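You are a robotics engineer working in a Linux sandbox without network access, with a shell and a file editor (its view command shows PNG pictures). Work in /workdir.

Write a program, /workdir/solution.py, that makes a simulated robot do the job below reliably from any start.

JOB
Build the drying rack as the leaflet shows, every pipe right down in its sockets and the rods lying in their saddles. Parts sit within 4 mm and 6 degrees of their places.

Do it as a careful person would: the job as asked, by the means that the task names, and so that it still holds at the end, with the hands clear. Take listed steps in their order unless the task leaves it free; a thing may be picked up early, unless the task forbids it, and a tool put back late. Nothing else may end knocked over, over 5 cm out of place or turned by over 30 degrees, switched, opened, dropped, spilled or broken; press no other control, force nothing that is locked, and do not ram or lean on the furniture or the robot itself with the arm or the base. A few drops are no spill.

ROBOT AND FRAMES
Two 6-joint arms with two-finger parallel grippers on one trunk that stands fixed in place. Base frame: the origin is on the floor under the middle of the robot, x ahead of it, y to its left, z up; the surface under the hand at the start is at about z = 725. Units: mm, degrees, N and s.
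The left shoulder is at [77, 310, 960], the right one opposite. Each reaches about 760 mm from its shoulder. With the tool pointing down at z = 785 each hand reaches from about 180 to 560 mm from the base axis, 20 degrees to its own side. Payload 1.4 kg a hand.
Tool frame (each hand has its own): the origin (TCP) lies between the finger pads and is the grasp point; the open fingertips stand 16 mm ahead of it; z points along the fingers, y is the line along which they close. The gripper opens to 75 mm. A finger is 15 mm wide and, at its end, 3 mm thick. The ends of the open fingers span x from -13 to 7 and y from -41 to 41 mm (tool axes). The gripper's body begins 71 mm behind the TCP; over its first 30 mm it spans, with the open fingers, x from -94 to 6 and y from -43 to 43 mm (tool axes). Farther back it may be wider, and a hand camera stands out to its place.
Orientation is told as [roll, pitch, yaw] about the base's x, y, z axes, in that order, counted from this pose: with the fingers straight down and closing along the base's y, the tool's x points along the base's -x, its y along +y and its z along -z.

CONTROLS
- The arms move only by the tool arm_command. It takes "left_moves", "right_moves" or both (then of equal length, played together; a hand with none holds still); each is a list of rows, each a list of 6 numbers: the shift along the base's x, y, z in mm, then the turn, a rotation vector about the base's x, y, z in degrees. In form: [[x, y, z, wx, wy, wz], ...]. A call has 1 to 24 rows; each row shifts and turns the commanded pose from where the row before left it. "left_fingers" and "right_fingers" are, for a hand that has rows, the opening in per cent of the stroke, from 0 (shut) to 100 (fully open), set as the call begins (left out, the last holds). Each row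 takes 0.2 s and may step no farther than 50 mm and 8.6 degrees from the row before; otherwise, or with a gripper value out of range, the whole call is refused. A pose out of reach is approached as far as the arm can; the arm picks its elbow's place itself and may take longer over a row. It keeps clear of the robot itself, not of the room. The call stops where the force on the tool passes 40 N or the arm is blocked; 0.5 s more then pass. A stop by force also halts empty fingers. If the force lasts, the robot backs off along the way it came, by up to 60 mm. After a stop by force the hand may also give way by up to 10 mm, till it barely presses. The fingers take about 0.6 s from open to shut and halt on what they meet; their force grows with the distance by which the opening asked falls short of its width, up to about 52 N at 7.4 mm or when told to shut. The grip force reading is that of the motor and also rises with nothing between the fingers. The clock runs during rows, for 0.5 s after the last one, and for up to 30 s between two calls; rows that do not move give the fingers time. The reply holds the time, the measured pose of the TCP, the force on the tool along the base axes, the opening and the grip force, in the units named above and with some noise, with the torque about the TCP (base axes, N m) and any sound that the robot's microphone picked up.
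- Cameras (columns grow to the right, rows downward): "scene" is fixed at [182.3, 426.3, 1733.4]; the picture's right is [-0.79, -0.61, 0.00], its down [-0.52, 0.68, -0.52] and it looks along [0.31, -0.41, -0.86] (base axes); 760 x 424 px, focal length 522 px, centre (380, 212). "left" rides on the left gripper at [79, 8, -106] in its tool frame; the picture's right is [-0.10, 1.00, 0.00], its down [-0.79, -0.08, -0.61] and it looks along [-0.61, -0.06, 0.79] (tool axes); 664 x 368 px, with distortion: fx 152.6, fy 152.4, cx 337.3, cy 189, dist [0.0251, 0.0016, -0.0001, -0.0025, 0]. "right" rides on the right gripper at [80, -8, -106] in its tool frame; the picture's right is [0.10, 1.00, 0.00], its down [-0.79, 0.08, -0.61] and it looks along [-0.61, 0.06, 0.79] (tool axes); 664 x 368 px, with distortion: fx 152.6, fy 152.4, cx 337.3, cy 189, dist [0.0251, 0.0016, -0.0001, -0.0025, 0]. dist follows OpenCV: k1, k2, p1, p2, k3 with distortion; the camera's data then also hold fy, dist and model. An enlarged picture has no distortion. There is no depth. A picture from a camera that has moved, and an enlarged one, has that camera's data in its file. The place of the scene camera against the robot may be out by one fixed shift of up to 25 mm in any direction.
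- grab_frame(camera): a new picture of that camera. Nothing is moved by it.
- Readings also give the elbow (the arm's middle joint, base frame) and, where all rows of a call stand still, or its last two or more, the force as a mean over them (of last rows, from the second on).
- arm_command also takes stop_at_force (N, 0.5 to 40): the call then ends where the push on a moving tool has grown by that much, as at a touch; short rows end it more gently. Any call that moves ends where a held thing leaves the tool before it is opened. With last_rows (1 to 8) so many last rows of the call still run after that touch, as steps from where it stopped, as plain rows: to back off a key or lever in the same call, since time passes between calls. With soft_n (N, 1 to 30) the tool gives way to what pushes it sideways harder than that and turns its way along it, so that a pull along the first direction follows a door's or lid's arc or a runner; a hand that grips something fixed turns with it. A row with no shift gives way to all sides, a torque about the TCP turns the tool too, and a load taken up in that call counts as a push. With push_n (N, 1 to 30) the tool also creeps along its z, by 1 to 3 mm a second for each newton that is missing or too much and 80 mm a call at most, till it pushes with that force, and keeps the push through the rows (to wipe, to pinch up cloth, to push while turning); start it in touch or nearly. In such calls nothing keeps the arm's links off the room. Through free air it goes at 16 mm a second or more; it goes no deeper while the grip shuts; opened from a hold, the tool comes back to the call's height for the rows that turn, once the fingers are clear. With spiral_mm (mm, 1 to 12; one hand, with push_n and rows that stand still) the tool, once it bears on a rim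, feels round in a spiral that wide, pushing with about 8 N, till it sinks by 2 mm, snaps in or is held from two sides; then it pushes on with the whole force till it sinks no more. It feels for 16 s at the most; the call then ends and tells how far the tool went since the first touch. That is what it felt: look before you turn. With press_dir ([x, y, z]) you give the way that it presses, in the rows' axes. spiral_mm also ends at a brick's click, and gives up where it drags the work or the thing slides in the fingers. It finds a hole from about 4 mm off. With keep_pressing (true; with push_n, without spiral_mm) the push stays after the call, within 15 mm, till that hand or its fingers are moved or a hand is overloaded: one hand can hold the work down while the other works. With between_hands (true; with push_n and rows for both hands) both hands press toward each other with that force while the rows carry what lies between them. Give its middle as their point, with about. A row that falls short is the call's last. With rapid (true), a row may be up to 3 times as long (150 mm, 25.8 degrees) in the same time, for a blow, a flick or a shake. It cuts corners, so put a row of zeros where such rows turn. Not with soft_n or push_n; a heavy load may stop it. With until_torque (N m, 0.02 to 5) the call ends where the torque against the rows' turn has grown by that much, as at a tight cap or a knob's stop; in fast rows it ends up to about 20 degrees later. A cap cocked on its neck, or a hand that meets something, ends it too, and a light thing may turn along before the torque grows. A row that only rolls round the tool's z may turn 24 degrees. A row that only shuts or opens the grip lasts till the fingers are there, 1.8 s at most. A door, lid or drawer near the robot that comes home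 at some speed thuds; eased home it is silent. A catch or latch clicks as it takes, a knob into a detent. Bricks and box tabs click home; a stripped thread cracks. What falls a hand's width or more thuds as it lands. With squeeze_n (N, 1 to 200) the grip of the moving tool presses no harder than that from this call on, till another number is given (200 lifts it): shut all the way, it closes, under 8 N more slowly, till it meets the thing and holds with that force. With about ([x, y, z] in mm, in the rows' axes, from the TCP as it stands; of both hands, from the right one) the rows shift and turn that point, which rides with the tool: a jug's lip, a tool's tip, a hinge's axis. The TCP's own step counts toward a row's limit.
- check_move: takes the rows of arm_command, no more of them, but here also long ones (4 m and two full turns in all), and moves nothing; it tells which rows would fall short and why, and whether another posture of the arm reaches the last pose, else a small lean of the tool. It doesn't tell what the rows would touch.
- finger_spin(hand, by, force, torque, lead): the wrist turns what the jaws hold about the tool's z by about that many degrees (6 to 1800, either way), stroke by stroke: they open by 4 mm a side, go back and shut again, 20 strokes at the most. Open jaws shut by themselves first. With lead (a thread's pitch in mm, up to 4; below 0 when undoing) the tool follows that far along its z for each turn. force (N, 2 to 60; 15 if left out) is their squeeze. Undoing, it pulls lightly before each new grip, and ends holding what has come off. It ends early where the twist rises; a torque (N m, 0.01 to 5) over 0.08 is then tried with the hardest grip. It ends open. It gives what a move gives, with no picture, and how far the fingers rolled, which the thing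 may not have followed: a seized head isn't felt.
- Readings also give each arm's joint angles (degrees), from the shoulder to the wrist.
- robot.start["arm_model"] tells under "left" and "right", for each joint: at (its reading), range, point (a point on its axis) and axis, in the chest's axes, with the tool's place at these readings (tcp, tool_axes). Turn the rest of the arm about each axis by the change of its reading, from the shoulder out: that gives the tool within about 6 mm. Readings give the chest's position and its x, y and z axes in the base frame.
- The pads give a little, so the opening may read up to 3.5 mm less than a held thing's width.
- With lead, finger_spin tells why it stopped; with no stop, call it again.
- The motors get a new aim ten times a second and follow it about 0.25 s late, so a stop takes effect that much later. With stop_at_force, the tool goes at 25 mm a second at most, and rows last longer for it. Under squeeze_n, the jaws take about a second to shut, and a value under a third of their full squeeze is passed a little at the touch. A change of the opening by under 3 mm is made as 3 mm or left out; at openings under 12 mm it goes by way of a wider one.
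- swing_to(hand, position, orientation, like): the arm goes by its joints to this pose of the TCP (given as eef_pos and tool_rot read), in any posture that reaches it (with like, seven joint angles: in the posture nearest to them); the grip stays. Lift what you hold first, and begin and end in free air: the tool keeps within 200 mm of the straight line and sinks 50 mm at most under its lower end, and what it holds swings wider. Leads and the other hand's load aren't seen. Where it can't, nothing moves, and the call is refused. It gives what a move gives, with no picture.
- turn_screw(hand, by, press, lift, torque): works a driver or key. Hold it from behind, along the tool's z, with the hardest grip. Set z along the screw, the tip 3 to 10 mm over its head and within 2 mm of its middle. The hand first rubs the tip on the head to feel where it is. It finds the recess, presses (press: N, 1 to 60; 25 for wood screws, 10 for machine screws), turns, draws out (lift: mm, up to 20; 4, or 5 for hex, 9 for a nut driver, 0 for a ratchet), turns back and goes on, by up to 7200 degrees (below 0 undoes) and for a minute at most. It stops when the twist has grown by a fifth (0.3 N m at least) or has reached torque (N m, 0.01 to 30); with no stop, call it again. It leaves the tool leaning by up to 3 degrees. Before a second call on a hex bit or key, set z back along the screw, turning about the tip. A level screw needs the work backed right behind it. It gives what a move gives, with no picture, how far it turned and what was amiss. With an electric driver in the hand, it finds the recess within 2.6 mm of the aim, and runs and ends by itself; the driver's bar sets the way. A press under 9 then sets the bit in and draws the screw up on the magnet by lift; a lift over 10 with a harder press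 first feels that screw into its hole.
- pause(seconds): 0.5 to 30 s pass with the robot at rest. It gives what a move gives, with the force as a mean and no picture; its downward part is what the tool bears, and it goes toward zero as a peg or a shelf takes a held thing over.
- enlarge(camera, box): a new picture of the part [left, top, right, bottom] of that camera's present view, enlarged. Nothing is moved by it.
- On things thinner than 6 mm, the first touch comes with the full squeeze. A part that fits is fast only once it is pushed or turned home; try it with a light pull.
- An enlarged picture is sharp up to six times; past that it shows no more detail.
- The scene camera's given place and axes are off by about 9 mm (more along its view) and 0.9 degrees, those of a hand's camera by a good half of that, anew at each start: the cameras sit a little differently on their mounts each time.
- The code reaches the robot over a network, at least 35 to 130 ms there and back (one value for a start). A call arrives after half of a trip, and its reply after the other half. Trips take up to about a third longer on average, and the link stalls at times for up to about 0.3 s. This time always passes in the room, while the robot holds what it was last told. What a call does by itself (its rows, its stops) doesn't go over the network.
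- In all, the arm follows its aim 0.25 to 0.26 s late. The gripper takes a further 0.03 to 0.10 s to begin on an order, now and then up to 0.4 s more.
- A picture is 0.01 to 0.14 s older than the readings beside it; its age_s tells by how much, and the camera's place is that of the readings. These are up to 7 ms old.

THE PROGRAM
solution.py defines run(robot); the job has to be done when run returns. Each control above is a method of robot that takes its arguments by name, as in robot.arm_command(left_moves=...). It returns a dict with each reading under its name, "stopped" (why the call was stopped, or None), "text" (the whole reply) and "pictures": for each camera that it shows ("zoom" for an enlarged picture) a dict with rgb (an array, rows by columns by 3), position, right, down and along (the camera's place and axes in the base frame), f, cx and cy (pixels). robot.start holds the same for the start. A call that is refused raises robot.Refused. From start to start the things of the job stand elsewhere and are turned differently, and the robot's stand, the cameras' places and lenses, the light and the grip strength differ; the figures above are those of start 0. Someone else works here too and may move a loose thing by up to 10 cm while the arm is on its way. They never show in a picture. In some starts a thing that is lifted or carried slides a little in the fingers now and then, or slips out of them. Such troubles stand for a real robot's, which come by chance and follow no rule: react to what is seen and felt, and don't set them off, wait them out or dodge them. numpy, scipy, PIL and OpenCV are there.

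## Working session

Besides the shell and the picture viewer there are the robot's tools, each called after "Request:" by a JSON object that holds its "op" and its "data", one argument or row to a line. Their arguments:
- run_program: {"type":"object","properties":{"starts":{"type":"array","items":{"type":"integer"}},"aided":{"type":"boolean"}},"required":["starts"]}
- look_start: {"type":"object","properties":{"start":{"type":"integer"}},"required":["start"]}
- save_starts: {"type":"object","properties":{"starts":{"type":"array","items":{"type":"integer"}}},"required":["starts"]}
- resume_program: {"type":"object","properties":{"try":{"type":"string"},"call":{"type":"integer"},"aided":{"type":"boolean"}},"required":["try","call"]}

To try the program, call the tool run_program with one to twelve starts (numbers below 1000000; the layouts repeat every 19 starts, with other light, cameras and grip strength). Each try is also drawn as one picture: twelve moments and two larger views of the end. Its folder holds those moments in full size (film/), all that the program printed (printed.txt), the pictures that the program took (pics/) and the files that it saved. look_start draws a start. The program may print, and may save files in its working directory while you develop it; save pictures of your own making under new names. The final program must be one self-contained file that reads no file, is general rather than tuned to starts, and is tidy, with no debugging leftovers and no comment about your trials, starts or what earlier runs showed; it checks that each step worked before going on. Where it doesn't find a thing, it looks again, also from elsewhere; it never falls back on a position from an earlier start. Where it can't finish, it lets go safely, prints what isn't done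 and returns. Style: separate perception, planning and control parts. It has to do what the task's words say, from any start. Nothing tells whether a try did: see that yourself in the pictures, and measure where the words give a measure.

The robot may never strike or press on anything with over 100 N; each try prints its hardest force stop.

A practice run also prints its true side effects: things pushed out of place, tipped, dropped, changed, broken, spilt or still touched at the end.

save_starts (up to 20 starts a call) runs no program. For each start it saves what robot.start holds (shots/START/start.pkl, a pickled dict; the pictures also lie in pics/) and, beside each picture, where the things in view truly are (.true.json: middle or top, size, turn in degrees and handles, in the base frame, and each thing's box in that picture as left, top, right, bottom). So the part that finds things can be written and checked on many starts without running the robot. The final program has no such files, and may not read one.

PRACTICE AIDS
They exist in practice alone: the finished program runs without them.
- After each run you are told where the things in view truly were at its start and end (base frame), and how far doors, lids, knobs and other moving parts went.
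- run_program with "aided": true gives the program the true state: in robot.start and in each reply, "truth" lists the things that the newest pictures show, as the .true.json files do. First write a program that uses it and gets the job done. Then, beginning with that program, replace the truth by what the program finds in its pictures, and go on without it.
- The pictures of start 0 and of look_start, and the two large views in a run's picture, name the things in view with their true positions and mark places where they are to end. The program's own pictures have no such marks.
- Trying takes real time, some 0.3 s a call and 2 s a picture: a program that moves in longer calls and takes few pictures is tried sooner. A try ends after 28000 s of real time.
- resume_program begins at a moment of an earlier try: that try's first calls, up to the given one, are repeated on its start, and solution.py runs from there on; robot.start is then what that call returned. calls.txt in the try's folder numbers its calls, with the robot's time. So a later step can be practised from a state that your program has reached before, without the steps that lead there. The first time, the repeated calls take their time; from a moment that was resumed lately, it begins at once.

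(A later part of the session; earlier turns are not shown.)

```bash
cd /workdir; cat src/f_world.py src/j_control.py
```

```text
# ======================================================================================
# Perception 2: one Kalman filter over the arms' errors, the cameras' mounts and all poses.
# ======================================================================================

def lever_matrix(r):
    """Takes the nudge of a frame to that of a frame fixed to it at the offset r."""
    A = np.eye(6)
    A[:3, 3:] = [[0, r[2], -r[1]], [-r[2], 0, r[0]], [r[1], -r[0], 0]]
    return A


def both(R):
    return np.kron(np.eye(2), R)


class Body:
    """Something whose pose is known, with an uncertainty, in its parent's frame."""

    def __init__(self, world, shape, T, root, parent=None, kind=None):
        self.world, self.shape, self.T, self.parent, self.kind = world, shape, T, parent, kind
        self.cells, self.seen_from, self.holder = world.add(self, root @ root.T), set(), None

    def pose(self):
        return self.parent.pose() @ self.T if self.parent else self.T

    def jacobian(self):
        H = np.zeros((6, len(self.world.cov)))
        if self.parent:
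            above = self.parent.pose()
            H = lever_matrix(above[:3, :3] @ self.T[:3, 3]) @ self.parent.jacobian()
        H[:, self.cells] = both(above[:3, :3]) if self.parent else np.eye(6)
        return H

    def correct(self, x):
        self.T = nudged(self.T, x)


class Hand:
    """The true pose of a tool: the joint readings plus fixed offsets, a fixed shift that leaves the TCP nearly
    right straight ahead of the shoulder, and a rest that changes with the posture."""

    OFFSETS = np.array([0.4, 0.5, 0.4, 2.7, 1.8, 3.0]) * DEG
    REST = spread(1.2, 0.33)

    def __init__(self, world, start, side):
        self.world, self.side, self.kin, self.parent = world, side, Kinematics(start, side), None
        self.offsets, self.shift, self.rest, self.width = np.zeros(6), np.zeros(3), np.zeros(6), STROKE
        self.q = self.kin.solve(read_pose(start, side))
        ahead = self.kin.solve(pose((450, self.kin.points[0, 1], TABLE + 40), TOOL_DOWN))
        root = np.diag(np.r_[self.OFFSETS, 2, 2, 2.5, np.diag(self.REST)])
        root[6:9, :6] = -self.kin.jacobian(ahead)[:3] * self.OFFSETS
        self.cells = world.add(self, root @ root.T)
        self.read_mount = inv(read_pose(start, side)) @ camera_pose(start["pictures"][side])
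        self.camera = Body(world, None, self.read_mount, both(self.read_mount[:3, :3]) @ spread((3.3, 3.3, 9), 0.38), self)
        self.fingers = Body(world, None, np.eye(4), spread(0.1, 0.1), self)

    def pose(self, q=None):
        return nudged(shifted(self.kin.tool((self.q if q is None else q) + self.offsets), self.shift), self.rest)

    def joint_points(self, q=None):
        return self.kin.chain((self.q if q is None else q) + self.offsets)[2] + self.shift

    def joints_for(self, T):
        """The readings at which the tool truly has the pose T."""
        return self.kin.solve(shifted(nudged(T, -self.rest), -self.shift)) - self.offsets

    def joints_for_many(self, T):
        """Roughly the same for an array of poses, and by how many mm the arm could still stretch."""
        q, stretch = self.kin.solve_many(pose(-self.shift) @ T)
        return q - self.offsets, stretch

    def jacobian(self):
        H = np.zeros((6, len(self.world.cov)))
        H[:, self.cells] = np.hstack([self.kin.jacobian(self.q + self.offsets), np.eye(6)[:, :3], np.eye(6)])
        return H

    def correct(self, x):
        self.offsets, self.shift, self.rest = self.offsets + x[:6], self.shift + x[6:9], self.rest + x[9:]

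    def moved_to(self, read):
        q = self.kin.solve(read)
        keep, cells, cov = np.exp(-np.linalg.norm(q - self.q) / 0.8), self.cells[9:], self.world.cov
        self.q, self.rest = q, self.rest * keep
        cov[cells] *= keep
        cov[:, cells] *= keep
        cov[np.ix_(cells, cells)] += (1 - keep ** 2) * self.REST ** 2


class World:
    """All that is known: the hands, the cameras, and the things on the table."""

    def __init__(self, start):
        self.nodes, self.cov, self.things, self.spare, self.holders = [], np.zeros((0, 0)), [], [], []
        self.base = self.block = None
        self.steps, self.bad_poses, self.origins = rack_steps(), [], {kind: [] for kind in KIT}
        self.table_points = [(*start[side + "_eef_pos"][:2], TABLE + z) for side in ("left", "right") for z in (-99, 99)]
        self.hands = {side: Hand(self, start, side) for side in ("left", "right")}
        self.cameras = {side: hand.camera for side, hand in self.hands.items()}
        self.cameras["scene"] = Body(self, None, camera_pose(start["pictures"]["scene"]), spread(15, 0.8))
        self.right_end, self.back_end = min(-455, start["right_eef_pos"][1] - 60), 0

    def read(self, reply):
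        for side, hand in self.hands.items():
            hand.moved_to(read_pose(reply, side))
            hand.width = reply[side + "_width"]

    def new(self, shape, T, root, parent=None, kind=None):
        body = self.spare.pop() if self.spare else Body(self, shape, T, root)
        body.shape, body.kind, body.seen_from, body.holder = shape, kind, set(), None
        self.put(body, parent, T, root)
        self.things.append(body)
        return body

    def forget(self, body):
        if body.kind and body.holder and len(body.seen_from) > 1:
            self.holders.append((body.holder, body.pose()))
        self.things.remove(body)
        self.spare.append(body)
        self.unseat(body)

    def places(self):
        return list(itertools.chain(*self.steps))

    def present_step(self):
        """The first of the leaflet's steps that has an empty place."""
        return next((step for step in self.steps if not all(place.part for place in step)), None)

    def seat(self, part, place, T):
        """A part has been left in its place, with the pose T in the room."""
        self.put(part, self.base, inv(self.base.pose()) @ T, spread((0.8, 0.8, 2), 0.8))
        place.part = part

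    def settle(self, place):
        """A part has been seen in its place, so it rests on the bottom of its sockets or saddles."""
        self.observe(self.base, place.part, shifted(place.home, EZ * 0.5), np.diag([0, 0, 4.0, 0, 0, 0]))

    def unseat(self, part):
        for place in self.places():
            if place.part is part:
                place.part = None

    def loose(self, kind=None):
        """The parts that are neither held nor built in."""
        return [b for b in self.things if b.kind and b.parent is None and kind in (None, b.kind)]

    def held(self, hand):
        return next((b for b in self.things if b.parent is hand), None)

    def lacking(self, views):
        """The kinds of which the kit has more parts than have been seen from so many sides."""
        return [kind for kind, count in KIT.items()
                if sum(b.kind is kind and len(b.seen_from) >= views for b in self.things) < count]

    def doubt(self, body):
        """How body may have moved unseen in its parent's frame: slid in the jaws, rocked in its socket, or been pushed."""
        if isinstance(body.parent, Hand):
            axis = body.T[:3, 2]
            turns = np.array([np.r_[0, 0, 0, EY * 6 * DEG], np.r_[0, 0, 0, axis * (not body.kind.spins) * 6 * DEG]]).T
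            slides = np.array([np.r_[axis * 7, 0, 0, 0], np.r_[cross(axis, EY) * 2.5, 0, 0, 0]]).T
            return np.hstack([slides, about(turns, -body.T[:3, 3])])
        return spread((3, 3, 0.4), 2.5) if body.parent else spread((9, 9, 1), (0.5, 0.5, 5))

    def fixtures(self):
        """The shapes and poses of what stands still. There is room beside and behind whatever lies on the table."""
        for body in self.things:
            if body.parent is None and len(body.seen_from) > 1:
                corners = apply(body.pose(), body.shape.corners)
                self.right_end = min(self.right_end, corners[:, 1].min() - 58)
                self.back_end = max(self.back_end, corners[:, 0].max() + 25)
        return self.holders + [(b.holder, b.pose()) for b in self.things if b.holder] + [
            (TRUNK, np.eye(4)), (WALL, pose(EY * self.right_end)), (BACK, pose(EX * max(self.back_end, 560)))]

    def mark_table(self):
        """Notes that the table reaches at least as far as what lies on it."""
        for body in self.things:
            if body.parent is None and len(body.seen_from) > 1:
                corners = apply(body.pose(), body.shape.corners * 0.8)[:, :2]
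                self.table_points += [(x, y, TABLE + z) for x, y in corners for z in (-99, 99)]

    def over_base(self, part):
        return bool((np.abs(apply(inv(self.base.pose()), part.pose()[:3, 3])[:2]) < BASE.high[:2]).all())

    def overlapped(self, kind, T, skip=()):
        """Whether a part at T would lie inside the table or inside something that is known."""
        P, least = apply(T, 0.85 * kind.balls[:, :3]), 0.4 * kind.balls[:, 3]
        return P[:, 2].min() < TABLE - 8 or any((b.shape.distance(apply(inv(b.pose()), P)) < least).any()
                                                for b in self.things if b not in skip)

    def add(self, node, cov):
        n = len(self.cov)
        self.cov = np.pad(self.cov, (0, len(cov)))
        self.cov[n:, n:] = cov
        self.nodes.append(node)
        return np.arange(n, len(self.cov))

    @staticmethod
    def relative(frame, body):
        """The pose of body in frame (None is the room), and the Jacobian of its nudges."""
        if frame is None:
            return body.pose(), body.jacobian()
        F, B = frame.pose(), body.pose()
        return inv(F) @ B, both(F[:3, :3].T) @ (body.jacobian() - lever_matrix(B[:3, 3] - F[:3, 3]) @ frame.jacobian())

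    def prior(self, frame, body):
        T, H = self.relative(frame, body)
        return T, H @ self.cov @ H.T

    def observe(self, frame, body, T, info, pull=0):
        """Takes in that body was found at T in frame, with this information matrix and left-over gradient."""
        x = np.zeros(len(self.cov))
        for _ in range(3):
            guess, H = self.relative(frame, body)
            PH = self.cov @ H.T
            gain = PH @ np.linalg.inv(np.eye(6) + info @ H @ PH)
            step = gain @ (info @ (difference(T, guess) + H @ x) + pull) - x
            for node in self.nodes:
                node.correct(step[node.cells])
            x += step
        self.cov = self.cov - gain @ info @ PH.T
        self.cov = (self.cov + self.cov.T) / 2

    def attach(self, body, parent):
        """From now on body moves with parent."""
        T, H = self.relative(parent, body)
        rows = H @ self.cov
        rows[:, body.cells] = rows @ H.T
        self.cov[body.cells], self.cov[:, body.cells] = rows, rows.T
        body.T, body.parent = T, parent
        self.unseat(body)

    def loosen(self, body, root):
        self.cov[np.ix_(body.cells, body.cells)] += root @ root.T

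    def put(self, body, parent, T, root):
        """Forgets what was known of body and sets it at T in parent."""
        self.cov[body.cells], self.cov[:, body.cells] = 0, 0
        body.T, body.parent = T, parent
        self.loosen(body, root)

    def take_hold(self, hand, part):
        """The jaws have shut on a part and squared it up between them."""
        self.origins[part.kind].append(part.pose())
        T = inv(hand.pose()) @ part.pose()
        point = T[:3, 3] - T[:3, 2] * (T[:3, 3] @ T[:3, 2])
        axis = unit(T[:3, 2] * (1, 0, 1))
        R = rot(turn_between(T[:3, 2], axis))
        T = pose(point * (1, 0, 1) + R @ (T[:3, 3] - point), R @ T[:3, :3])
        turns = [np.r_[0, 0, 0, EY * 2 * DEG], np.r_[0, 0, 0, cross(EY, axis) * 0.4 * DEG]]
        turns += [np.r_[0, 0, 0, axis * 3 * DEG]] * (not part.kind.spins)
        if part.holder:
            self.holders.append((part.holder, part.pose()))
        self.put(part, hand, T, np.hstack([spread((1.2, 0.25, 1.2), 0), about(np.array(turns).T, point - T[:3, 3])]))
        self.unseat(part)
        part.holder = None


# ======================================================================================
# Control: moves one arm by joint targets, making up for the joints' friction and softness.
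# ======================================================================================

class Stopped(Exception):
    """The robot cut a move short."""


class Arm:
    STIFFNESS = np.array([80, 80, 80, 10, 10, 10]) * 1000.0       # N mm per radian
    FRICTION = np.array([0.35, 1.3, 1.0, 0.85, 0.6, 0.6]) * DEG   # how far an aim must lead its joint to move it
    GRAIN = np.array([0.1, 0.14, 0.25, 0.04, 0.03, 0.06]) * DEG   # scatter of a joint's smallest steps
    KICK = np.array([0.92, 1.7, 1.4, 1.15, 1.35, 1.3])            # the least pulse that moves a joint, over its friction
    KICK_GAIN = np.array([0.5, 0.3, 0.8, 0.7, 1.3, 0.8])

    def __init__(self, robot, hand):
        self.robot, self.hand, self.side, self.kin = robot, hand, hand.side, hand.kin
        self.aim, self.friction, self.kick = hand.q.copy(), self.FRICTION, np.tile(self.KICK, (2, 1))
        self.reply = robot.start

    def take(self, reply):
        self.reply = reply
        self.hand.world.read(reply)

    def send(self, aims, opening=None, **options):
        """Plays joint aims, one a row; steps that are too long are split."""
        rows = []
        for aim in np.clip(aims, *(self.kin.limits + (DEG, -DEG)).T):
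            step = difference(self.kin.tool(aim), self.kin.tool(self.aim))
            n = int(max(np.linalg.norm(step[:3]) / 44, np.linalg.norm(step[3:]) / (7.8 * DEG))) + 1
            for q in np.linspace(self.aim, aim, n + 1)[1:]:
                step, self.aim = difference(self.kin.tool(q), self.kin.tool(self.aim)), q
                rows.append([float(v) for v in np.r_[step[:3], step[3:] / DEG]])
        if opening is not None:
            options[self.side + "_fingers"] = float(np.clip(100 * opening / STROKE, 0, 100))
        for i in range(0, len(rows), 24):
            try:
                reply = self.robot.arm_command(**{self.side + "_moves": rows[i:i + 24]}, **options)
                self.take(reply)
                trouble = reply["stopped"] or "out of reach" in reply["text"] and "a pose was out of reach"
            except self.robot.Refused as refusal:
                trouble = f"a move was refused: {refusal}"
            if trouble:
                self.aim = self.hand.q.copy()
                raise Stopped(trouble)

    def follow(self, path, hold=1, **options):
        """Goes through joint readings, one a row."""
        steps = np.diff([self.hand.q] + list(path), axis=0)
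        aims = list(path + self.friction * np.sign(steps) * (np.abs(steps) > 0.03 * DEG))
        self.send(aims + aims[-1:] * hold, **options)

    def travel(self, corners, speed=170.0, **options):
        """Goes through corners in joint space, easing off and on, and learns from where the joints come to rest."""
        fine = np.array([corners[0]] + between(corners, self.hand, 2.0))
        rows = int(len(fine) * 2.0 / (speed * 0.2) * 1.25) + 2
        t = np.linspace(0, 1, rows + 1)[1:]
        t = t - 0.6 * np.sin(2 * np.pi * t) / (2 * np.pi)
        self.follow(fine[np.rint(t * (len(fine) - 1)).astype(int)], hold=2, **options)
        lag = self.aim - self.hand.q
        self.aim = self.hand.q + np.where(np.abs(lag) < 1.7 * self.friction, lag, 1.2 * np.sign(lag) * self.friction)

    def line(self, T, speed=100.0):
        """Joint readings along the straight way to the tool pose T."""
        start = self.hand.pose()
        d = difference(T, start)
        n = int(max(np.linalg.norm(d[:3]), np.linalg.norm(d[3:]) * 250) / (speed * 0.2)) + 1
        return np.array([self.hand.joints_for(blend(start, T, (i + 1) / n)) for i in range(n)])

    def feel(self):
        """Sways the joints a little to and fro, to learn their friction and their sag in this posture."""
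        signs, q = np.array([1, 1, -1, 1, 1, 1]), self.hand.q.copy()
        swing = signs * (self.friction + np.array([0.35, 0.7, 0.9, 0.7, 0.7, 0.7]) * DEG)
        lags = []
        for shares in ((0.5, 1, 1, 0, -0.6, -0.85, -1, -1), (0, 0.6, 0.85, 1, 1)):
            self.send([q + share * swing for share in shares])
            lags.append(self.aim - self.hand.q)
        self.friction = np.clip(signs * (lags[1] - lags[0]) / 2, 0.6 * self.FRICTION, 1.7 * self.FRICTION)
        self.aim = self.aim - np.mean(lags, 0)
        self.kick = np.tile(self.KICK, (2, 1))

    def trim(self, T, weights, tries=12):
        """Brings the tool so close to T that its nudge from there, times weights, is shorter than 1; returns that length.

        Joints stick and then jump, so each try moves only those that are worth it, by a short pulse.
        """
        for left in range(tries, -1, -1):
            miss = weights @ difference(T, self.hand.pose())
            if np.linalg.norm(miss) < 1 or not left:
                return np.linalg.norm(miss)
            self.pulse(self.cheapest_step(weights @ self.kin.jacobian(self.hand.q + self.hand.offsets), miss))

    def cheapest_step(self, J, miss):
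        """The joint step that is expected to leave the least of the miss, given how coarsely each joint steps."""
        effect, best = (J * J).sum(0), (np.inf, None)
        for used in itertools.product((0, 1), repeat=6):
            A = J * used
            step = np.linalg.solve(A.T @ A + np.diag(0.06 * effect + 1e-6), A.T @ miss)
            left = ((miss - A @ step) ** 2).sum() + effect @ (0.06 * step ** 2 + used * self.GRAIN ** 2)
            if any(used) and left < best[0]:
                best = left, step
        return best[1] / max(1, np.abs(best[1]).max() / DEG)

    def pulse(self, step):
        """Moves joints by small steps: the aim leaps past their friction and falls back to where they are to rest."""
        rest, up = self.hand.q + step, (step > 0).astype(int)
        leap = rest + np.sign(step) * self.kick[up, range(6)] * self.friction + step * self.KICK_GAIN
        early = np.r_[leap[0], rest[1:]]
        self.send([early] * (2 if step[0] else 1) + [leap, rest, rest])
        short = rest - self.hand.q
        change = np.clip(0.35 * np.sign(step) * short, -0.07 * DEG, 0.07 * DEG) * (1 + self.KICK_GAIN) / self.friction
        self.kick[up, range(6)] += change
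        self.kick = np.clip(self.kick, 0.75 * self.KICK, 1.4 * self.KICK)
        self.aim = self.aim - np.where((step == 0) & (np.abs(short) > 0.2 * DEG), 0.6 * short, 0)

    def dip(self, angle):
        """Lowers or raises the tool by the shoulder joint alone, which makes its way exactly known."""
        aims = np.tile(self.hand.q, (5, 1))
        aims[:, 1] += np.sign(angle) * self.friction[1] + angle * np.array([0.3, 0.65, 1, 1, 1])
        self.send(aims)

    def grip(self, opening, rows=4, **options):
        self.send([self.aim] * rows, opening, **options)

    def relax(self):
        self.send([(self.aim + self.hand.q) / 2, self.hand.q])

    def press(self, force, point, wiggle=()):
        """Presses down with a force through a point of the room, while the aims make the excursions in wiggle."""
        q, lever = self.hand.q, point - self.hand.pose()[:3, 3]
        torque = self.kin.jacobian(q + self.hand.offsets).T @ np.r_[-EZ, cross(EZ, lever)] * force
        aim = q + torque / self.STIFFNESS + np.sign(torque) * self.friction * (0, 1, 0, 0, 0, 0)
        try:
            self.send([(self.aim + aim) / 2, aim, *[aim + excursion for excursion in wiggle], aim])
        except Stopped as stop:
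            if "blocked" not in str(stop):
                raise

    def ease_up(self, height):
        """Lifts straight up so that nothing binds in a socket: the joints shiver all the while, first give way to
        the socket, and then rise in stages, each of which makes up for what the last fell short."""
        self.relax()
        self.send([self.aim + excursion for excursion in self.shiver()[:6]] + [self.aim])
        self.relax()
        start, q, lead = self.hand.pose(), self.hand.q, np.zeros(6)
        for rise in [rise for rise in (4, 9, 15, 22) if rise < height - 3] + [max(height, 0)]:
            goal = self.hand.joints_for(shifted(start, EZ * rise))
            aim = goal + lead + np.clip((goal - q) / (0.05 * DEG), -1, 1) * self.friction * 0.8
            self.send([aim + excursion for excursion in self.shiver()[:2]] + [aim])
            lead += 0.6 * (goal - self.hand.q)

    def shiver(self):
        """A wiggle that shakes the joints free of their friction."""
        return [(-1) ** k * self.friction * (0.9, 1.05, -1.05, 2, 2, 2) for k in range(10)]

    def rock(self, point, angle):
        """A wiggle that leans the tool round and round about a point."""
        T = pose(-point) @ self.hand.pose()
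        leans = [rot(EZ * k * np.pi / 4) @ EX * angle * min(k + 1, 4, 16 - k) / 4 for k in range(16)]
        return [self.hand.joints_for(pose(point, rot(lean)) @ T) - self.hand.q for lean in leans]
```

```bash
cd /workdir; cat src/g_eyes.py src/c_parts.py; cat tmp/dev.py tmp/cap.py tmp/ed.py build.sh
```

```text
# ======================================================================================
# Perception 3: taking pictures and locating known things in them.
# ======================================================================================

class Eyes:
    def __init__(self, robot, world):
        self.robot, self.world, self.lenses = robot, world, robot.start["pictures"]

    def pixels(self, name, points):
        """Where points of the room lie in a camera's plain picture."""
        lens, V = self.lenses[name], apply(inv(self.world.cameras[name].pose()), points)
        xy = V[:, :2] / np.maximum(V[:, 2:], 0.3 * np.linalg.norm(V, axis=1, keepdims=True))
        k1, k2 = lens.get("dist", (0, 0))[:2]
        r2 = (xy * xy).sum(1, keepdims=True)
        return lens["f"] * xy * (1 + k1 * r2 + k2 * r2 * r2) + (lens["cx"], lens["cy"])

    def take(self, name, points, margin=8.0):
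        """An enlarged picture that holds these points."""
        size = np.array(self.lenses[name]["rgb"].shape[1::-1])
        uv = np.clip(self.pixels(name, points), 0, size)
        half = size * np.clip(((np.ptp(uv, axis=0) + 2 * margin) / size).max(), 1 / 6, 1 if name == "scene" else 0.75) / 2
        middle = np.clip((uv.min(0) + uv.max(0)) / 2, half, size - half)
        box = [int(round(v)) for v in np.r_[middle - half, middle + half]]
        picture = Picture(self.robot.enlarge(camera=name, box=box)["pictures"]["zoom"])
        picture.name = name
        if name in self.world.hands:
            hand = self.world.hands[name]
            hand.moved_to(picture.read @ inv(hand.read_mount))
        return picture

    def blockers(self, name, skip):
        """What may hide things from a camera, in its frame."""
        back = inv(self.world.cameras[name].pose())
        found = [(body.shape, back @ body.pose(), 1.2) for body in self.world.things if body not in skip]
        for side, hand in self.world.hands.items():
            own = side == name
            if hand.fingers not in skip:
                found.append((gripper_shape(hand.width, not own), back @ hand.pose(), 1.2 if own else 5))
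            if not own:
                found.append((arm_shape(hand.joint_points()), back, 10))
        return found

    def fit(self, picture, body, doubt=None):
        """Fits one body, starting from what is known of it; doubt adds to that uncertainty, in its parent's axes."""
        camera = self.world.cameras[picture.name]
        guess, cov = self.world.prior(camera, body)
        far = np.linalg.norm(guess[:3, 3])
        deep = np.r_[unit(guess[:3, 3]) * 0.003 * far, 0, 0, 0]
        noise = spread(0.12 + 0.00015 * far, 0.12) ** 2 + np.outer(deep, deep)
        if doubt is not None:
            doubt = both((guess @ inv(body.T))[:3, :3]) @ doubt
            cov = cov + doubt @ doubt.T
        fit = Fit(picture, body.shape, guess, root_of(cov + noise), self.blockers(picture.name, [body])).solve()
        soften = np.linalg.inv(np.eye(6) + fit.info @ noise)
        fit.info, fit.pull = soften @ fit.info, soften @ fit.pull
        return fit

    def accept(self, fit, body):
        camera = self.world.cameras[fit.picture.name]
        self.world.observe(camera, body, fit.T, fit.info, fit.pull)
        body.seen_from.add((fit.picture.name, *np.rint(fit.picture.read[:3, 3] / 60)))

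    def locate(self, picture, body, least=0.36):
        """Updates what is known of a body. True if it was seen, False if it is missing, None if that is unclear."""
        detail = picture.f / np.linalg.norm(self.world.relative(self.world.cameras[picture.name], body)[0][:3, 3])
        if detail < 0.45:
            return None
        fit = self.fit(picture, body)
        if fit.count >= 25 and not (fit.good(0.6) and fit.weakest > 0.45 and fit.z @ fit.z < 16):
            doubt = self.world.doubt(body)
            moved = self.fit(picture, body, doubt)
            bar = 0 if body.parent else body.kind.merit if body.kind else 0.5
            gain = moved.score + moved.weakest - fit.score - fit.weakest + 0.004 * (fit.z @ fit.z - moved.z @ moved.z)
            if moved.good(least) and moved.merit() > bar and moved.count > 0.7 * fit.count and gain > 0.12:
                self.world.loosen(body, doubt)
                fit = moved
        if fit.good(least) or fit.score > 0.58 and fit.count >= 60:
            self.accept(fit, body)
            return True if fit.good(least) and fit.count * fit.score > 22 else None
        return False if detail > 0.58 and fit.count >= (25 if fit.share > 0.6 else 120) else None

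    def look(self, name, bodies, points=None, margin=8.0):
        """Locates the bodies in one new picture of them, or of the points; tells for each what locate does."""
        if points is None:
            points = np.vstack([apply(body.pose(), body.shape.corners) for body in bodies])
        picture = self.take(name, points, margin)
        return [self.locate(picture, body) for body in bodies]

    def shown(self, name, points):
        """The share of these points that a camera would see past the arms."""
        camera, lens = self.world.cameras[name].pose(), self.lenses[name]
        uv = self.pixels(name, points)
        clear = (uv > 0).all(1) & (uv < lens["rgb"].shape[1::-1]).all(1)
        for shape, T, margin in self.blockers(name, self.world.things):
            clear &= ~shape.hides(inv(T)[:3, 3], apply(inv(camera @ T), points), margin)
        return clear.mean()

    def see_fingers(self, side):
        """Finds how a hand's camera sits, from the outline of its fingers."""
        fingers = self.world.hands[side].fingers
        fingers.shape = finger_outline(fingers.parent.width)
        fit = self.fit(self.take(side, apply(fingers.pose(), fingers.shape.corners)), fingers)
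        if fit.good(0.5):
            self.accept(fit, fingers)
        return fit.good(0.5)


# ======================================================================================
# Perception 4: searching pictures for things whose places are not known.
# ======================================================================================

class Finder:
    def __init__(self, eyes):
        self.eyes, self.world = eyes, eyes.world

    def scan(self, name, points, kinds=()):
        """Checks all that is known in a new picture of the points, and searches it for the base and for parts of these
        kinds as the kit is laid out. Returns the picture."""
        world, picture = self.world, self.eyes.take(name, points)
        if world.base is None or self.eyes.locate(picture, world.base) is False:
            self.find_base(picture)
        if world.base:
            if world.block and self.eyes.locate(picture, world.block) is False:
                world.forget(world.block)
                world.block = None
            self.review(picture, world.loose())
            if world.block is None and (LONG in kinds or SHORT in kinds):
                self.find_block(picture)
            self.find_laid_out(picture, [kind for kind in kinds if kind not in (LONG, SHORT)])
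        return picture

    def review(self, picture, parts):
        """Locates these parts anew; forgets and returns those that should be plain to see and are not."""
        gone = [part for part in parts if self.eyes.locate(picture, part, 0.33) is False]
        for part in gone:
            self.world.forget(part)
        return gone

    def trials(self, picture, shape, poses, root):
        """Fits of a shape at each of the poses; each with that pose and a spread that lets it lie anywhere."""
        anywhere = np.hstack([root, spread((300, 300, 0), (0, 0, 30))])
        return [(self.trial(picture, shape, T, root), T, anywhere) for T in poses]

    def sweep(self, picture, height, tolerance):
        return Sweep(picture, self.world.cameras[picture.name].pose(), height, tolerance)

    def trial(self, picture, shape, T, root):
        body = self.world.new(shape, T, root)
        fit = self.eyes.fit(picture, body)
        self.world.forget(body)
        return fit

    def best_trial(self, picture, shape, period):
        poses = self.sweep(picture, TABLE, 8).poses(shape, np.eye(4), period, WORK_AREA, 3)
        trials = self.trials(picture, shape, poses, spread((12, 12, 0), (0, 0, 3)))
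        return max([t for t in trials if t[0].good(0.55) and t[0].share > 0.45], key=lambda t: t[0].score, default=None)

    def find_base(self, picture):
        world, base = self.world, self.world.base
        things, world.things = world.things, [b for b in world.things if not base or base not in (b, b.parent)]
        found, world.things = self.best_trial(picture, BASE, np.pi), things
        if found:
            fit, T, root = found
            if base is None:
                base = world.base = world.new(BASE, T, root)
            if T[:3, 0] @ base.T[:3, 0] < 0:
                T, fit.T = [X @ pose(R=rot(EZ * np.pi)) for X in (T, fit.T)]
            world.put(base, None, T, root)
            self.eyes.accept(fit, base)

    def find_block(self, picture):
        """Searches for the block with its pipes, and takes each pipe to be on its peg until a picture denies it."""
        world, found = self.world, self.best_trial(picture, FULL_BLOCK, 2 * np.pi)
        if found:
            fit, T, root = found
            block = world.new(BLOCK, T, root)
            self.eyes.accept(fit, block)
            pipes = [world.new(kind.shape, peg, spread((0.7, 0.7, 0.5), (0.7, 0.7, 0)), block, kind)
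                     for kind, peg in PEGS if not world.overlapped(kind, block.T @ peg)]
            for pipe in pipes:
                world.attach(pipe, None)
            gone = self.review(picture, pipes)
            if len(gone) < 2:
                world.block, block.holder = block, PEG_ROWS
            else:
                for body in {block, *pipes} - {*gone}:
                    world.forget(body)

    def find_laid_out(self, picture, kinds):
        """Searches a picture for more parts of these kinds, lying as the kit is laid out."""
        world, camera, trials = self.world, self.world.cameras[picture.name].pose(), []
        for kind in kinds:
            rest, count = kind.rests[0], 4 + len(world.loose(kind))
            poses = self.sweep(picture, TABLE + rest.T[2, 3], 6).poses(kind.shape, rest.T, rest.period, WORK_AREA, count)
            poses = [T for T in poses if not world.overlapped(kind, T)]
            trials += [(*trial, kind) for trial in self.trials(picture, kind.shape, poses, spread((7, 7, 1), (1, 1, 3)))]
        for fit, T, root, kind in sorted(trials, key=lambda trial: -trial[0].merit()):
            if fit.good(0.4) and fit.share > 0.6 and fit.coloured_like(kind) and not world.overlapped(kind, camera @ fit.T):
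                part = world.new(kind.shape, T, root, None, kind)
                part.holder = kind.rests[0].holder
                self.eyes.accept(fit, part)

    def stray_poses(self, picture, kind, near, places):
        """Poses that match a picture's unexplained edges: on the table or on low things, or, near a point, on the rack."""
        world, close = self.world, near[:2] + np.array([[-130], [130]])
        blockers, poses = self.eyes.blockers(picture.name, [world.base, world.block]), []
        searches = [(rest, TABLE + 10 + rest.T[2, 3], [(close, 4), (WORK_AREA, 4)]) for rest in kind.rests if rest.bare]
        if kind in (LONG, SHORT):
            searches += [(kind.rests[-1], TABLE + 42, [(close, 3)])]
        else:
            searches += [(kind.rests[0], height, [(close, 3)]) for height in [TABLE + 50] + [T[2, 3] for T in places[:1]]]
        for rest, height, areas in searches:
            sweep = self.sweep(picture, height, 6)
            sweep.mask(blockers)
            for T in itertools.chain(*[sweep.poses(kind.shape, rest.T, rest.period, *area) for area in areas]):
                if all(np.abs((T - X)[:3] * (15, 15, 15, 1)).max() > 5 for X in poses):
                    poses.append(T)
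        return poses

    def sightings(self, picture, kind, near):
        """Where a picture seems to show a stray part, best first: each a pose in the room and its spread."""
        world, camera = self.world, self.world.cameras[picture.name].pose()
        places = [world.base.pose() @ place.T for place in world.present_step() or [] if place.kind is kind and not place.part]
        fits = [self.trial(picture, kind.shape, T, spread(4, 3)) for T in places + world.origins[kind][-1:]]
        fits += [self.trial(picture, kind.shape, T, spread((7, 7, 9), (6, 6, 3)))
                 for T in self.stray_poses(picture, kind, near, places)]
        found = []
        for fit in sorted(fits, key=lambda fit: -fit.merit() - 0.2 * fit.share):
            T = camera @ fit.T
            sight = unit(T[:3, 3] - camera[:3, 3])
            taken = [X for X, _ in found] + [body.pose() for body in world.things if body.kind is kind]
            if (fit.shows(kind, 0.9) and not world.overlapped(kind, shifted(T, EZ * 4))
                    and all(np.linalg.norm(cross((T - X)[:3, 3], sight)) > 10 for X in taken)):
                found.append((T, np.c_[spread(4, 4), np.r_[sight * 14, 0, 0, 0]]))
        return found

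    def witness(self, name, part):
        """How well a new picture shows a part that may be a mere likeness: 2 clearly, 1 faintly, 0 not; None if hidden."""
        kind, picture = part.kind, self.eyes.take(name, square(part.pose()[:3, 3], part.kind.half + 60))
        self.eyes.locate(picture, self.world.base)
        fit = self.eyes.fit(picture, part)
        if fit.count < 25 or fit.share < 0.4:
            return None
        faint = fit.good(0.33) and fit.merit() > 0.76 * kind.merit and (not kind.spins or fit.coloured_like(kind, 1))
        if not faint:
            return 0
        self.eyes.accept(fit, part)
        return 0 if self.world.overlapped(kind, shifted(part.pose(), EZ * 2), [part]) else 1 + fit.shows(kind)


# ======================================================================================
# The kit and the gripper.  Every loose part has its origin in its middle and z along the
# cylinder by which it is gripped; a rail's x points up, toward its saddles.
# ======================================================================================

TABLE = 725.0
BOARD = 20.0                      # thickness of the base board, on which the long pipes bottom out
SOCKET = 20.0                     # depth of every socket
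CORNER_X, CORNER_Y = 120.0, 80.0  # the base's sockets, from its middle
PIPE_R, BORE_R, HUB_R, ROD_R, CAP_R = 10.65, 7.7, 14.58, 7.0, 10.4
RAIL_AXIS = 22.0                  # height of a rail's bar over its feet
SADDLE_Y, SADDLE_UP = 40.0, 21.0  # a seated rod's axis, from the middle of a rail's bar
LEVEL = pose(R=np.array([EZ, EY, -EX]).T)   # lays a part's z along x, with its own x up


# Colours, as ranges of the brightness against the picture's white and of the logarithm of red over blue.
WHITE, GREY = ((0.55, 9), (-0.45, 0.45)), ((0.05, 0.7), (-0.8, 0.4))
< truncated lines 268-307 >
... (RAIL_AXIS, 0, z), HUB_R, bores=(11, 11), bright=1))
        else:
            solids += [Tube((-RAIL_AXIS, 0, z), (0, 0, z), HUB_R, (True, False), (11, 0)), Ball((0, 0, z), 15)]
        for wall in (s * SADDLE_Y - 11.1, s * SADDLE_Y + 8.7):
            solids.append(Box((11, -7.3, wall), (28, 7.3, wall + 2.4)))
    on_side = shifted(LEVEL @ pose(R=rot(EZ * np.pi / 2)), EZ * HUB_R)
    rests = [Rest(shifted(LEVEL, EZ * RAIL_AXIS), np.pi), Rest(on_side, 2 * np.pi)]
    return Kind(name, Shape(*solids), [WHITE if tee else GREY], PIPE_R, CORNER_Y + HUB_R, rests, (0, 15), False)


def rod_kind():
    solids = [Tube((0, 0, -131), (0, 0, 131), ROD_R, (False, False), bright=2)]
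    for s in (-1, 1):
        solids += [Tube((0, 0, s * 131), (0, 0, s * 138.5), CAP_R),
                   Tube((0, 0, s * 138.5), (0, 0, s * 142), 7.6, (False, True), sides=False)]
    cradle = Shape(Box((-23, -22, -76), (-16, 22, 76)), *[Box((-23, -22, z - 7), (2, 22, z + 7)) for z in (-62, 62)])
    rests = [Rest(shifted(LEVEL, EZ * 23), np.pi, False, cradle), Rest(shifted(LEVEL, EZ * CAP_R), np.pi)]
    return Kind("rod", Shape(*solids), [WOOD, TEAL], ROD_R, 142.0, rests, (0, 20, 35, 90), True)


def base_shape():
    solids = [Box((-149.2, -109.2, 0), (149.2, 109.2, BOARD))]
    for x in (-CORNER_X, CORNER_X):
        for y in (-CORNER_Y, CORNER_Y):
            solids += [Tube((x, y, BOARD), (x, y, 23.3), 25.05, (False, True), sides=False, bright=1),
                       Tube((x, y, 23.3), (x, y, BOARD + SOCKET), HUB_R, (False, True), (0, 10.8), bright=1)]
    return Shape(*solids)


LONG, SHORT = pipe_kind("long pipe", 115, WHITE), pipe_kind("short pipe", 85, GREY)
TEE, ELBOW, ROD = rail_kind("tee rail", 1), rail_kind("elbow rail", 0), rod_kind()
KIT = {LONG: 4, SHORT: 4, TEE: 2, ELBOW: 2, ROD: 4}
BASE = base_shape()
# The block on whose pegs the pipes come: each pipe's kind and pose, the block alone, with the pipes, and its pegs.
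PEGS = [(kind, pose((x, y, 12 + kind.half))) for kind, xs in ((LONG, (30, 90)), (SHORT, (-90, -30)))
        for x in xs for y in (-28, 28)]
BLOCK = Shape(Box((-114.7, -49.7, 0), (114.7, 49.7, 12)))
FULL_BLOCK = Shape(*BLOCK.solids, *[Tube(T[:3, 3] - EZ * kind.half, T[:3, 3] + EZ * kind.half, PIPE_R, bores=(0, BORE_R),
                                         bright=kind is LONG) for kind, T in PEGS])
PEG_ROWS = Shape(*[Tube(T[:3, 3] - EZ * kind.half, T[:3, 3] - EZ * (kind.half - 22), 7) for kind, T in PEGS])
TRUNK = Shape(Box((-200, -400, 0), (125, 400, 930)))
# Kept out of: the low wall by the table's right end, and the leaning leaflet and the stores behind the kit.
WALL = Shape(Box((-400, -400, 0), (1200, 0, 1180)))
BACK = Shape(Hull([(x, y, TABLE + z) for x, z in ((0, 0), (170, 260), (500, 260), (500, 0)) for y in (-900, 900)]))
WORK_AREA = np.array([(150, -700), (800, 700)])

STROKE = 75.0


def finger_outline(width):
    """The fingers' silhouette as the hand's own camera sees it, in the tool frame."""
    corners = [(-40.7, 0, -30), (-24.2, 0, -3), (-7.8, 0, 17.9), (4.7, 0, 17.9), (4.7, 2.5, 17.9), (5.5, 7, -11),
               (5.5, 21.1, -45)]
    return Shape(*[Outline([(x, s * (width / 2 + y + 0.43), z) for x, y, z in corners], (0, s * (width / 2 + 3), -15))
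                   for s in (-1, 1)])


def gripper_shape(width, with_camera):
    """What of the gripper hides things from a camera."""
    tip = [(-8, 0, 18), (5, 0, 18), (5, 3, 18), (-29, 0, -11), (6, 0, -11), (6, 7, -11), (-29, 7, -11)]
    root = tip[3:] + [(6, 0, -72), (6, 27, -58), (6, 27, -72), (-62, 0, -72), (-62, 27, -72)]
    solids = [Hull([(x, s * (width / 2 + y), z) for x, y, z in piece]) for s in (-1, 1) for piece in (tip, root)]
    solids += [Box((-94, -45, -101), (6, 45, -63)), Tube((-43, 0, -100), (-43, 0, -200), 33)]
    return Shape(*solids, *[Ball((86, 0, -115), 22), Tube((0, 0, -120), (80, 0, -120), 8)] * with_camera)


def arm_shape(joints):
    """The links between the joints' points."""
    return Shape(*[Tube(a, b, 34) for a, b in zip(joints[1:4], joints[2:5])], *[Ball(p, 46) for p in joints[1:5]])


def gripper_balls(width, side):
    """Balls [x, y, z, radius, room wanted] that fill the fingers, the body and the camera, in the tool frame."""
    rows = [(16, (-6.5, -1.5, 3.5), 1.8), (8, (-13, -5, 3), 2.3), (-2, (-21, -9, 2.5), 3.0), (-14, (-27, -13, 1), 4.3),
            (-30, (-33, -17, -2), 7.5), (-50, (-42, -24, -6), 11.5)]
    balls = [(x, s * (width / 2 + r), z, r, 2.5 + r / 2) for z, xs, r in rows for x in xs for s in (-1, 1)]
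    balls += [(x, y, -84, 19, 12) for x in (-76, -44, -12) for y in (-27, 0, 27)]
    balls += [(x, y, z, 8, 12) for x in (-87, -1) for y in (-38, 38) for z in (-74, -94)]
    balls += [(-43, 0, z, 36, 12) for z in (-125, -160, -195)]
    lens = 8 if side == "left" else -8
    balls += [(86, lens, -115, 19, 10), (60, lens * 0.7, -120, 9, 10), (38, lens * 0.4, -122, 9, 10), (16, 0, -125, 9, 10)]
    return np.array(balls, float)


class Place:
    """Where a part belongs, in the base's frame: its pose, the points at which it enters what carries it,
    the places of those carriers (None is the base), and how deep it goes in."""

    def __init__(self, kind, T, mouths, carriers, depth):
        self.kind, self.T, self.mouths, self.carriers, self.depth = kind, T, np.array(mouths, float), carriers, depth
        self.part, self.home = None, T
        self.strict = kind is ROD   # a rod has play along its saddles; if it ends far off their middle, it is set anew, once

    def holds(self, T):
        """Whether a part at T sits in this place, as nearly as a picture can tell."""
        miss = difference(T, self.home)
        tilt = turn_between(T[:3, 2], self.home[:3, 2]) if self.kind.spins else miss[3:]
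        return bool((np.abs(miss[:3]) < (3.2 if self.strict else 5, 5, 5)).all() and np.linalg.norm(tilt) < 5 * DEG)


def rack_steps():
    """The leaflet's steps, each a list of places."""
    xs, ys = (-CORNER_X, CORNER_X), (-CORNER_Y, CORNER_Y)
    steps, floor, rails = [], BOARD, {x: None for x in xs}
    for pipe, rail in ((LONG, TEE), (SHORT, ELBOW)):
        top = floor + 2 * pipe.half
        bar = top - SOCKET + RAIL_AXIS
        pipes = {(x, y): Place(pipe, pose((x, y, floor + pipe.half)), [(x, y, floor + SOCKET)], [rails[x]], SOCKET)
                 for x in xs for y in ys}
        rails = {x: Place(rail, flat_pose(x, 0, bar, np.pi / 2) @ LEVEL, [(x, y, top) for y in ys],
                          [pipes[x, y] for y in ys], SOCKET) for x in xs}
        rods = [Place(ROD, shifted(LEVEL, (0, y, bar + SADDLE_UP)), [(x, y, bar + 28) for x in xs], list(rails.values()), 14)
                for y in (-SADDLE_Y, SADDLE_Y)]
        steps += [list(pipes.values()), list(rails.values()), rods]
        floor = bar + RAIL_AXIS - SOCKET
    return steps




# ---------------- development wrappers ----------------
import pickle, os as _os, resource as _res, time as _time, traceback as _tb, builtins as _bi
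np.set_printoptions(precision=1,suppress=True,linewidth=250)
U6=np.r_[1,1,1,DEG,DEG,DEG]
_LOG=open('log.txt','w');_W=[None];_PICS=[];_N=[0];_CALL=[0,0.]
def log(*a): _bi.print(f'[{_CALL[0]} {_CALL[1]:.0f}s]',*a,file=_LOG,flush=True)
_NP=[0]
def print(*a):
    log('PRINT',*a);_NP[0]+=1
    if _NP[0]<4 or not str(a[0]).startswith('Trouble'): _bi.print(f'[{_CALL[0]}]',*a)
def _name(w,b): return b.kind.name+'#%d'%w.nodes.index(b) if b.kind else 'base' if b is w.base else 'fingers' if isinstance(b.parent,Hand) else 'block' if b is w.block else 'trial'
def _flush():
    while _PICS:
        p=_PICS.pop(); cv2.imwrite(f'v{p.n:03d}.jpg',p.im[...,::-1],[cv2.IMWRITE_JPEG_QUALITY,80])
def _wrap(cls,name,before=None,after=None):
    f=getattr(cls,name)
    def g(self,*a,**k):
        if before: before(self,*a,**k)
        r=f(self,*a,**k)
        if after: after(r,self,*a,**k)
        return r
    setattr(cls,name,g)
def _taken(p,self,*a,**k): _flush();_N[0]+=1;p.n=_N[0];p.im=p.rgb.copy();_PICS.append(p)
_wrap(Eyes,'take',None,_taken)
def _fitted(f,self,picture,body,doubt=None):
    nm=_name(self.world,body)
    if nm=='trial' or f.count==0: return
    C=self.world.cameras[picture.name].pose(); d=both(C[:3,:3])@difference(f.T,f.guess)/U6
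    log(f'   v{picture.n} {picture.name[0]} f{picture.f:.0f} {nm}{"?" if doubt is not None else ""} s{f.score:.2f} w{f.weakest:.2f} n{f.count} sh{f.share:.2f} z{np.linalg.norm(f.z):.1f} d{d}')
    if doubt is None:
        for u in picture.project(f.samples(f.guess,spacing=12)[0]+f.guess[:3,3]): cv2.circle(picture.im,(int(u[0]*8),int(u[1]*8)),5,(255,255,0),-1,cv2.LINE_AA,3)
_wrap(Eyes,'fit',None,_fitted)
def _acc(self,f,body):
    for u in f.picture.project(f.samples(f.T,spacing=7)[0]+f.T[:3,3]): cv2.circle(f.picture.im,(int(u[0]*8),int(u[1]*8)),5,(255,0,255),-1,cv2.LINE_AA,3)
    if not body.seen_from: log(f'   v{f.picture.n} NEW',_name(self.world,body),f's{f.score:.2f} w{f.weakest:.2f}',(self.world.cameras[f.picture.name].pose()@f.T)[:3,3])
_wrap(Eyes,'accept',_acc)
_wrap(World,'forget',lambda w,b:log('   FORGET',_name(w,b),b.pose()[:3,3]) if b.kind or b.seen_from else None)
_wrap(Worker,'search',lambda s,k,n:log('SEARCH',k.name,n));_wrap(Worker,'confirm',lambda s,p:log('CONFIRM?',_name(s.world,p),p.pose()[:3,3],p.pose()[:3,2]),lambda r,s,p:log('CONFIRMED',r,p.pose()[:3,3],p.pose()[:3,2],p.pose()[:3,0]));_wrap(Arm,'ease_up',lambda s,h:log('  EASEUP',round(h)))
_wrap(Worker,'survey',lambda s,*a:log('SURVEY',a),lambda r,s,*a:log('SURVEYED',[(_name(s.world,b),len(b.seen_from),*b.pose()[:3,3].round().astype(int).tolist()) for b in s.world.things],'ends',s.world.right_end,s.world.back_end))
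_lean=lambda T:round(np.degrees(np.arccos(-T[2,2])))
_wrap(Worker,'pick',lambda s,arm,part,T:log('PICK',arm.side,_name(s.world,part),part.pose()[:3,3],'lean',_lean(part.pose()@T),'grip',inv(T)[:3,3],'seated' if part.parent else ''),lambda r,s,arm,part,T:log('  picked w',arm.hand.width,part.T[:3,3]))
_wrap(Worker,'insert',lambda s,arm,place,T:log('INSERT',arm.side,place.kind.name,place.T[:3,3],(s.world.base.pose()@place.T)[:3,3]))
_wrap(Worker,'lower',lambda s,arm,j,rate:log('  LOWER lean',_lean(arm.hand.pose()),j.gaps().ravel(),j.part.T[:3,3]),lambda r,s,arm,j,rate:log('  ->',r,j.gaps().ravel(),arm.reply[arm.side+'_force']))
_wrap(Arm,'trim',lambda s,T,W,*a:setattr(s,'_m',(np.linalg.norm(W@difference(T,s.hand.pose())),_CALL[0])),lambda r,s,T,W,*a:log(f'  trim {s._m[0]:.1f} -> {np.linalg.norm(W@difference(T,s.hand.pose())):.1f} in',_CALL[0]-s._m[1]))
_wrap(Arm,'pulse',lambda s,step:setattr(s,'_q',s.hand.q.copy()),lambda r,s,step:log('      pulse',np.array2string(step/DEG,precision=2),np.array2string((s.hand.q-s._q)/DEG,precision=2),s.hand.pose()[:3,3],s.reply[s.side+'_force']))
_MOT=[]
_wrap(Arm,'take',None,lambda r,s,reply:_MOT.append(np.r_[_CALL[0],s.side=='left',s.aim,s.hand.q,reply[s.side+'_force'],reply[s.side+'_torque'],reply.get(s.side+'_mean force',[np.nan]*3)]))
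_wrap(Arm,'dip',None,lambda r,s,a:log('  dipped',s.hand.pose()[:3,3],s.reply[s.side+'_force']))
_wrap(Job,'recover',lambda s,t:log('RECOVER',repr(t),''.join(_tb.format_tb(t.__traceback__)[-4:]).replace('\n',' ')[-500:]))
class _Robot:
    def __init__(self,r): self._r=r;self.start=r.start;self.Refused=r.Refused
    def __getattr__(self,n):
        def f(**k):
            if _CALL[1]>globals().get('CAP',3000) or _time.time()-_T0>globals().get('REAL',3300): raise KeyError('cap')
            r=getattr(self._r,n)(**k);_CALL[0]+=1;_CALL[1]=r.get('time_s',_CALL[1])
            for l in r['text'].split('\n'):
                if l and n=='arm_command' and not l.startswith(('time_s','left_','right_','chest','left joints allow','right joints allow')): log('TEXT',l[:200])
            if r.get('stopped'): log('STOPPED',r['text'][:400].replace('\n',' '))
            elif 'sound' in r['text'] or 'hear' in r['text']: log('SOUND',[l for l in r['text'].split('\n') if 'sound' in l or 'hear' in l])
            return r
        return f

def _known():
    g={k:v for k,v in globals().items() if isinstance(v,(type,Kind,Shape)) and not k.startswith('_') and getattr(v,'__module__',__name__)==__name__}
    for k in ('LONG','SHORT','TEE','ELBOW','ROD'):
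        g[k+'.shape']=globals()[k].shape
    g['cradle']=ROD.rests[0].holder;g['robot']=_W[0];g['way_out']=way_out
    return g
class _P(pickle.Pickler):
    def persistent_id(self,o):
        if isinstance(o,np.ndarray) and o.dtype==np.uint8 and o.ndim==3: return 'rgb %d %d'%o.shape[:2]
        return self.ids.get(id(o))
class _U(pickle.Unpickler):
    def persistent_load(self,k): return np.zeros((*map(int,k.split()[1:]),3),np.uint8) if k.startswith('rgb ') else _known()[k]
_JOB=[None]
def _save(*a,**k):
    with open(f's{_CALL[0]}.pkl','wb') as f:
        p=_P(f);p.ids={id(v):k for k,v in _known().items()};p.dump((_JOB[0],_CALL,_N))
def _load(path):
    job,c,n=_U(open(path,'rb')).load();_CALL[:]=c;_N[:]=n;_JOB[0]=job
    return job
_wrap(Job,'__init__',lambda s,r:_JOB.__setitem__(0,s))
_wrap(Job,'fetch',_save);_wrap(Job,'fit',_save)
_wrap(Arm,'press',None,lambda r,s,F,p,w=():log('  pressed',F,len(w),s.hand.pose()[:3,3],s.reply[s.side+'_force']))
_wrap(Arm,'feel',lambda s:setattr(s,'_a',s.aim-s.hand.q),lambda r,s:log('  felt',np.array2string(s.friction/DEG,precision=2)))
_wrap(World,'settle',lambda w,p:log('    settle',p.kind.name,(difference(p.part.T,p.home)/U6)[:3]))
_wrap(Job,'seen_seated',None,lambda r,s,n,pl:log('  SEATED',n,''.join(str(x)[0] for x in r),*[(difference(p.part.T,p.home)/U6)[:5] for p in pl[-2:] if p.part]))
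_wrap(Worker,'centre',lambda s,a,j:log('  CENTRE',(difference(inv(s.world.base.pose())@j.part.pose(),j.place.home)/U6)[:3]),lambda r,s,a,j:log('  centred',(difference(inv(s.world.base.pose())@j.part.pose(),j.place.home)/U6)[:3]))
_wrap(Arm,'ease_up',lambda s,h:setattr(s,'_T',s.hand.pose()),lambda r,s,h:log('  eased',difference(s.hand.pose(),s._T)/U6))
_wrap(Worker,'set_down',lambda s,a:log('SETDOWN'))
_run=run;_T0=_time.time()
def run(robot):
    import threading;_t=threading.Timer(globals().get('REAL',3300)+120,lambda:(log('WATCHDOG'),_os._exit(1)));_t.daemon=True;_t.start()
    _W[0]=_Robot(robot)
    try:
        if 'RESUME' in globals(): globals().get('experiment',lambda j:j.run())(_load('/workdir/runs/'+RESUME))
        else: _run(_W[0])
    except Exception:
        log(_tb.format_exc());_bi.print(_tb.format_exc()[-150:])
    finally:
        _t.cancel();np.save('mot.npy',np.array(_MOT));_flush();log('END cpu',round(_time.process_time()),'MB',_res.getrusage(0).ru_maxrss//1024,'real',round(_time.time()-_T0))
CAP=2400;REAL=4000
import os; os.chdir('/workdir')
def sub(f,a,b):
    s=open(f).read(); assert s.count(a)==1,(f,s.count(a),a); open(f,'w').write(s.replace(a,b))
def cut(f,a,b,new):
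    s=open(f).read(); i=s.index(a); j=s.index(b,i); open(f,'w').write(s[:i]+new+s[j:])
#!/bin/bash
# build.sh [extra files]: concatenates the parts into solution.py
cd /workdir; cat src/[a-y]_*.py "$@" > solution.py; python3 -m py_compile solution.py && wc -l solution.py
```

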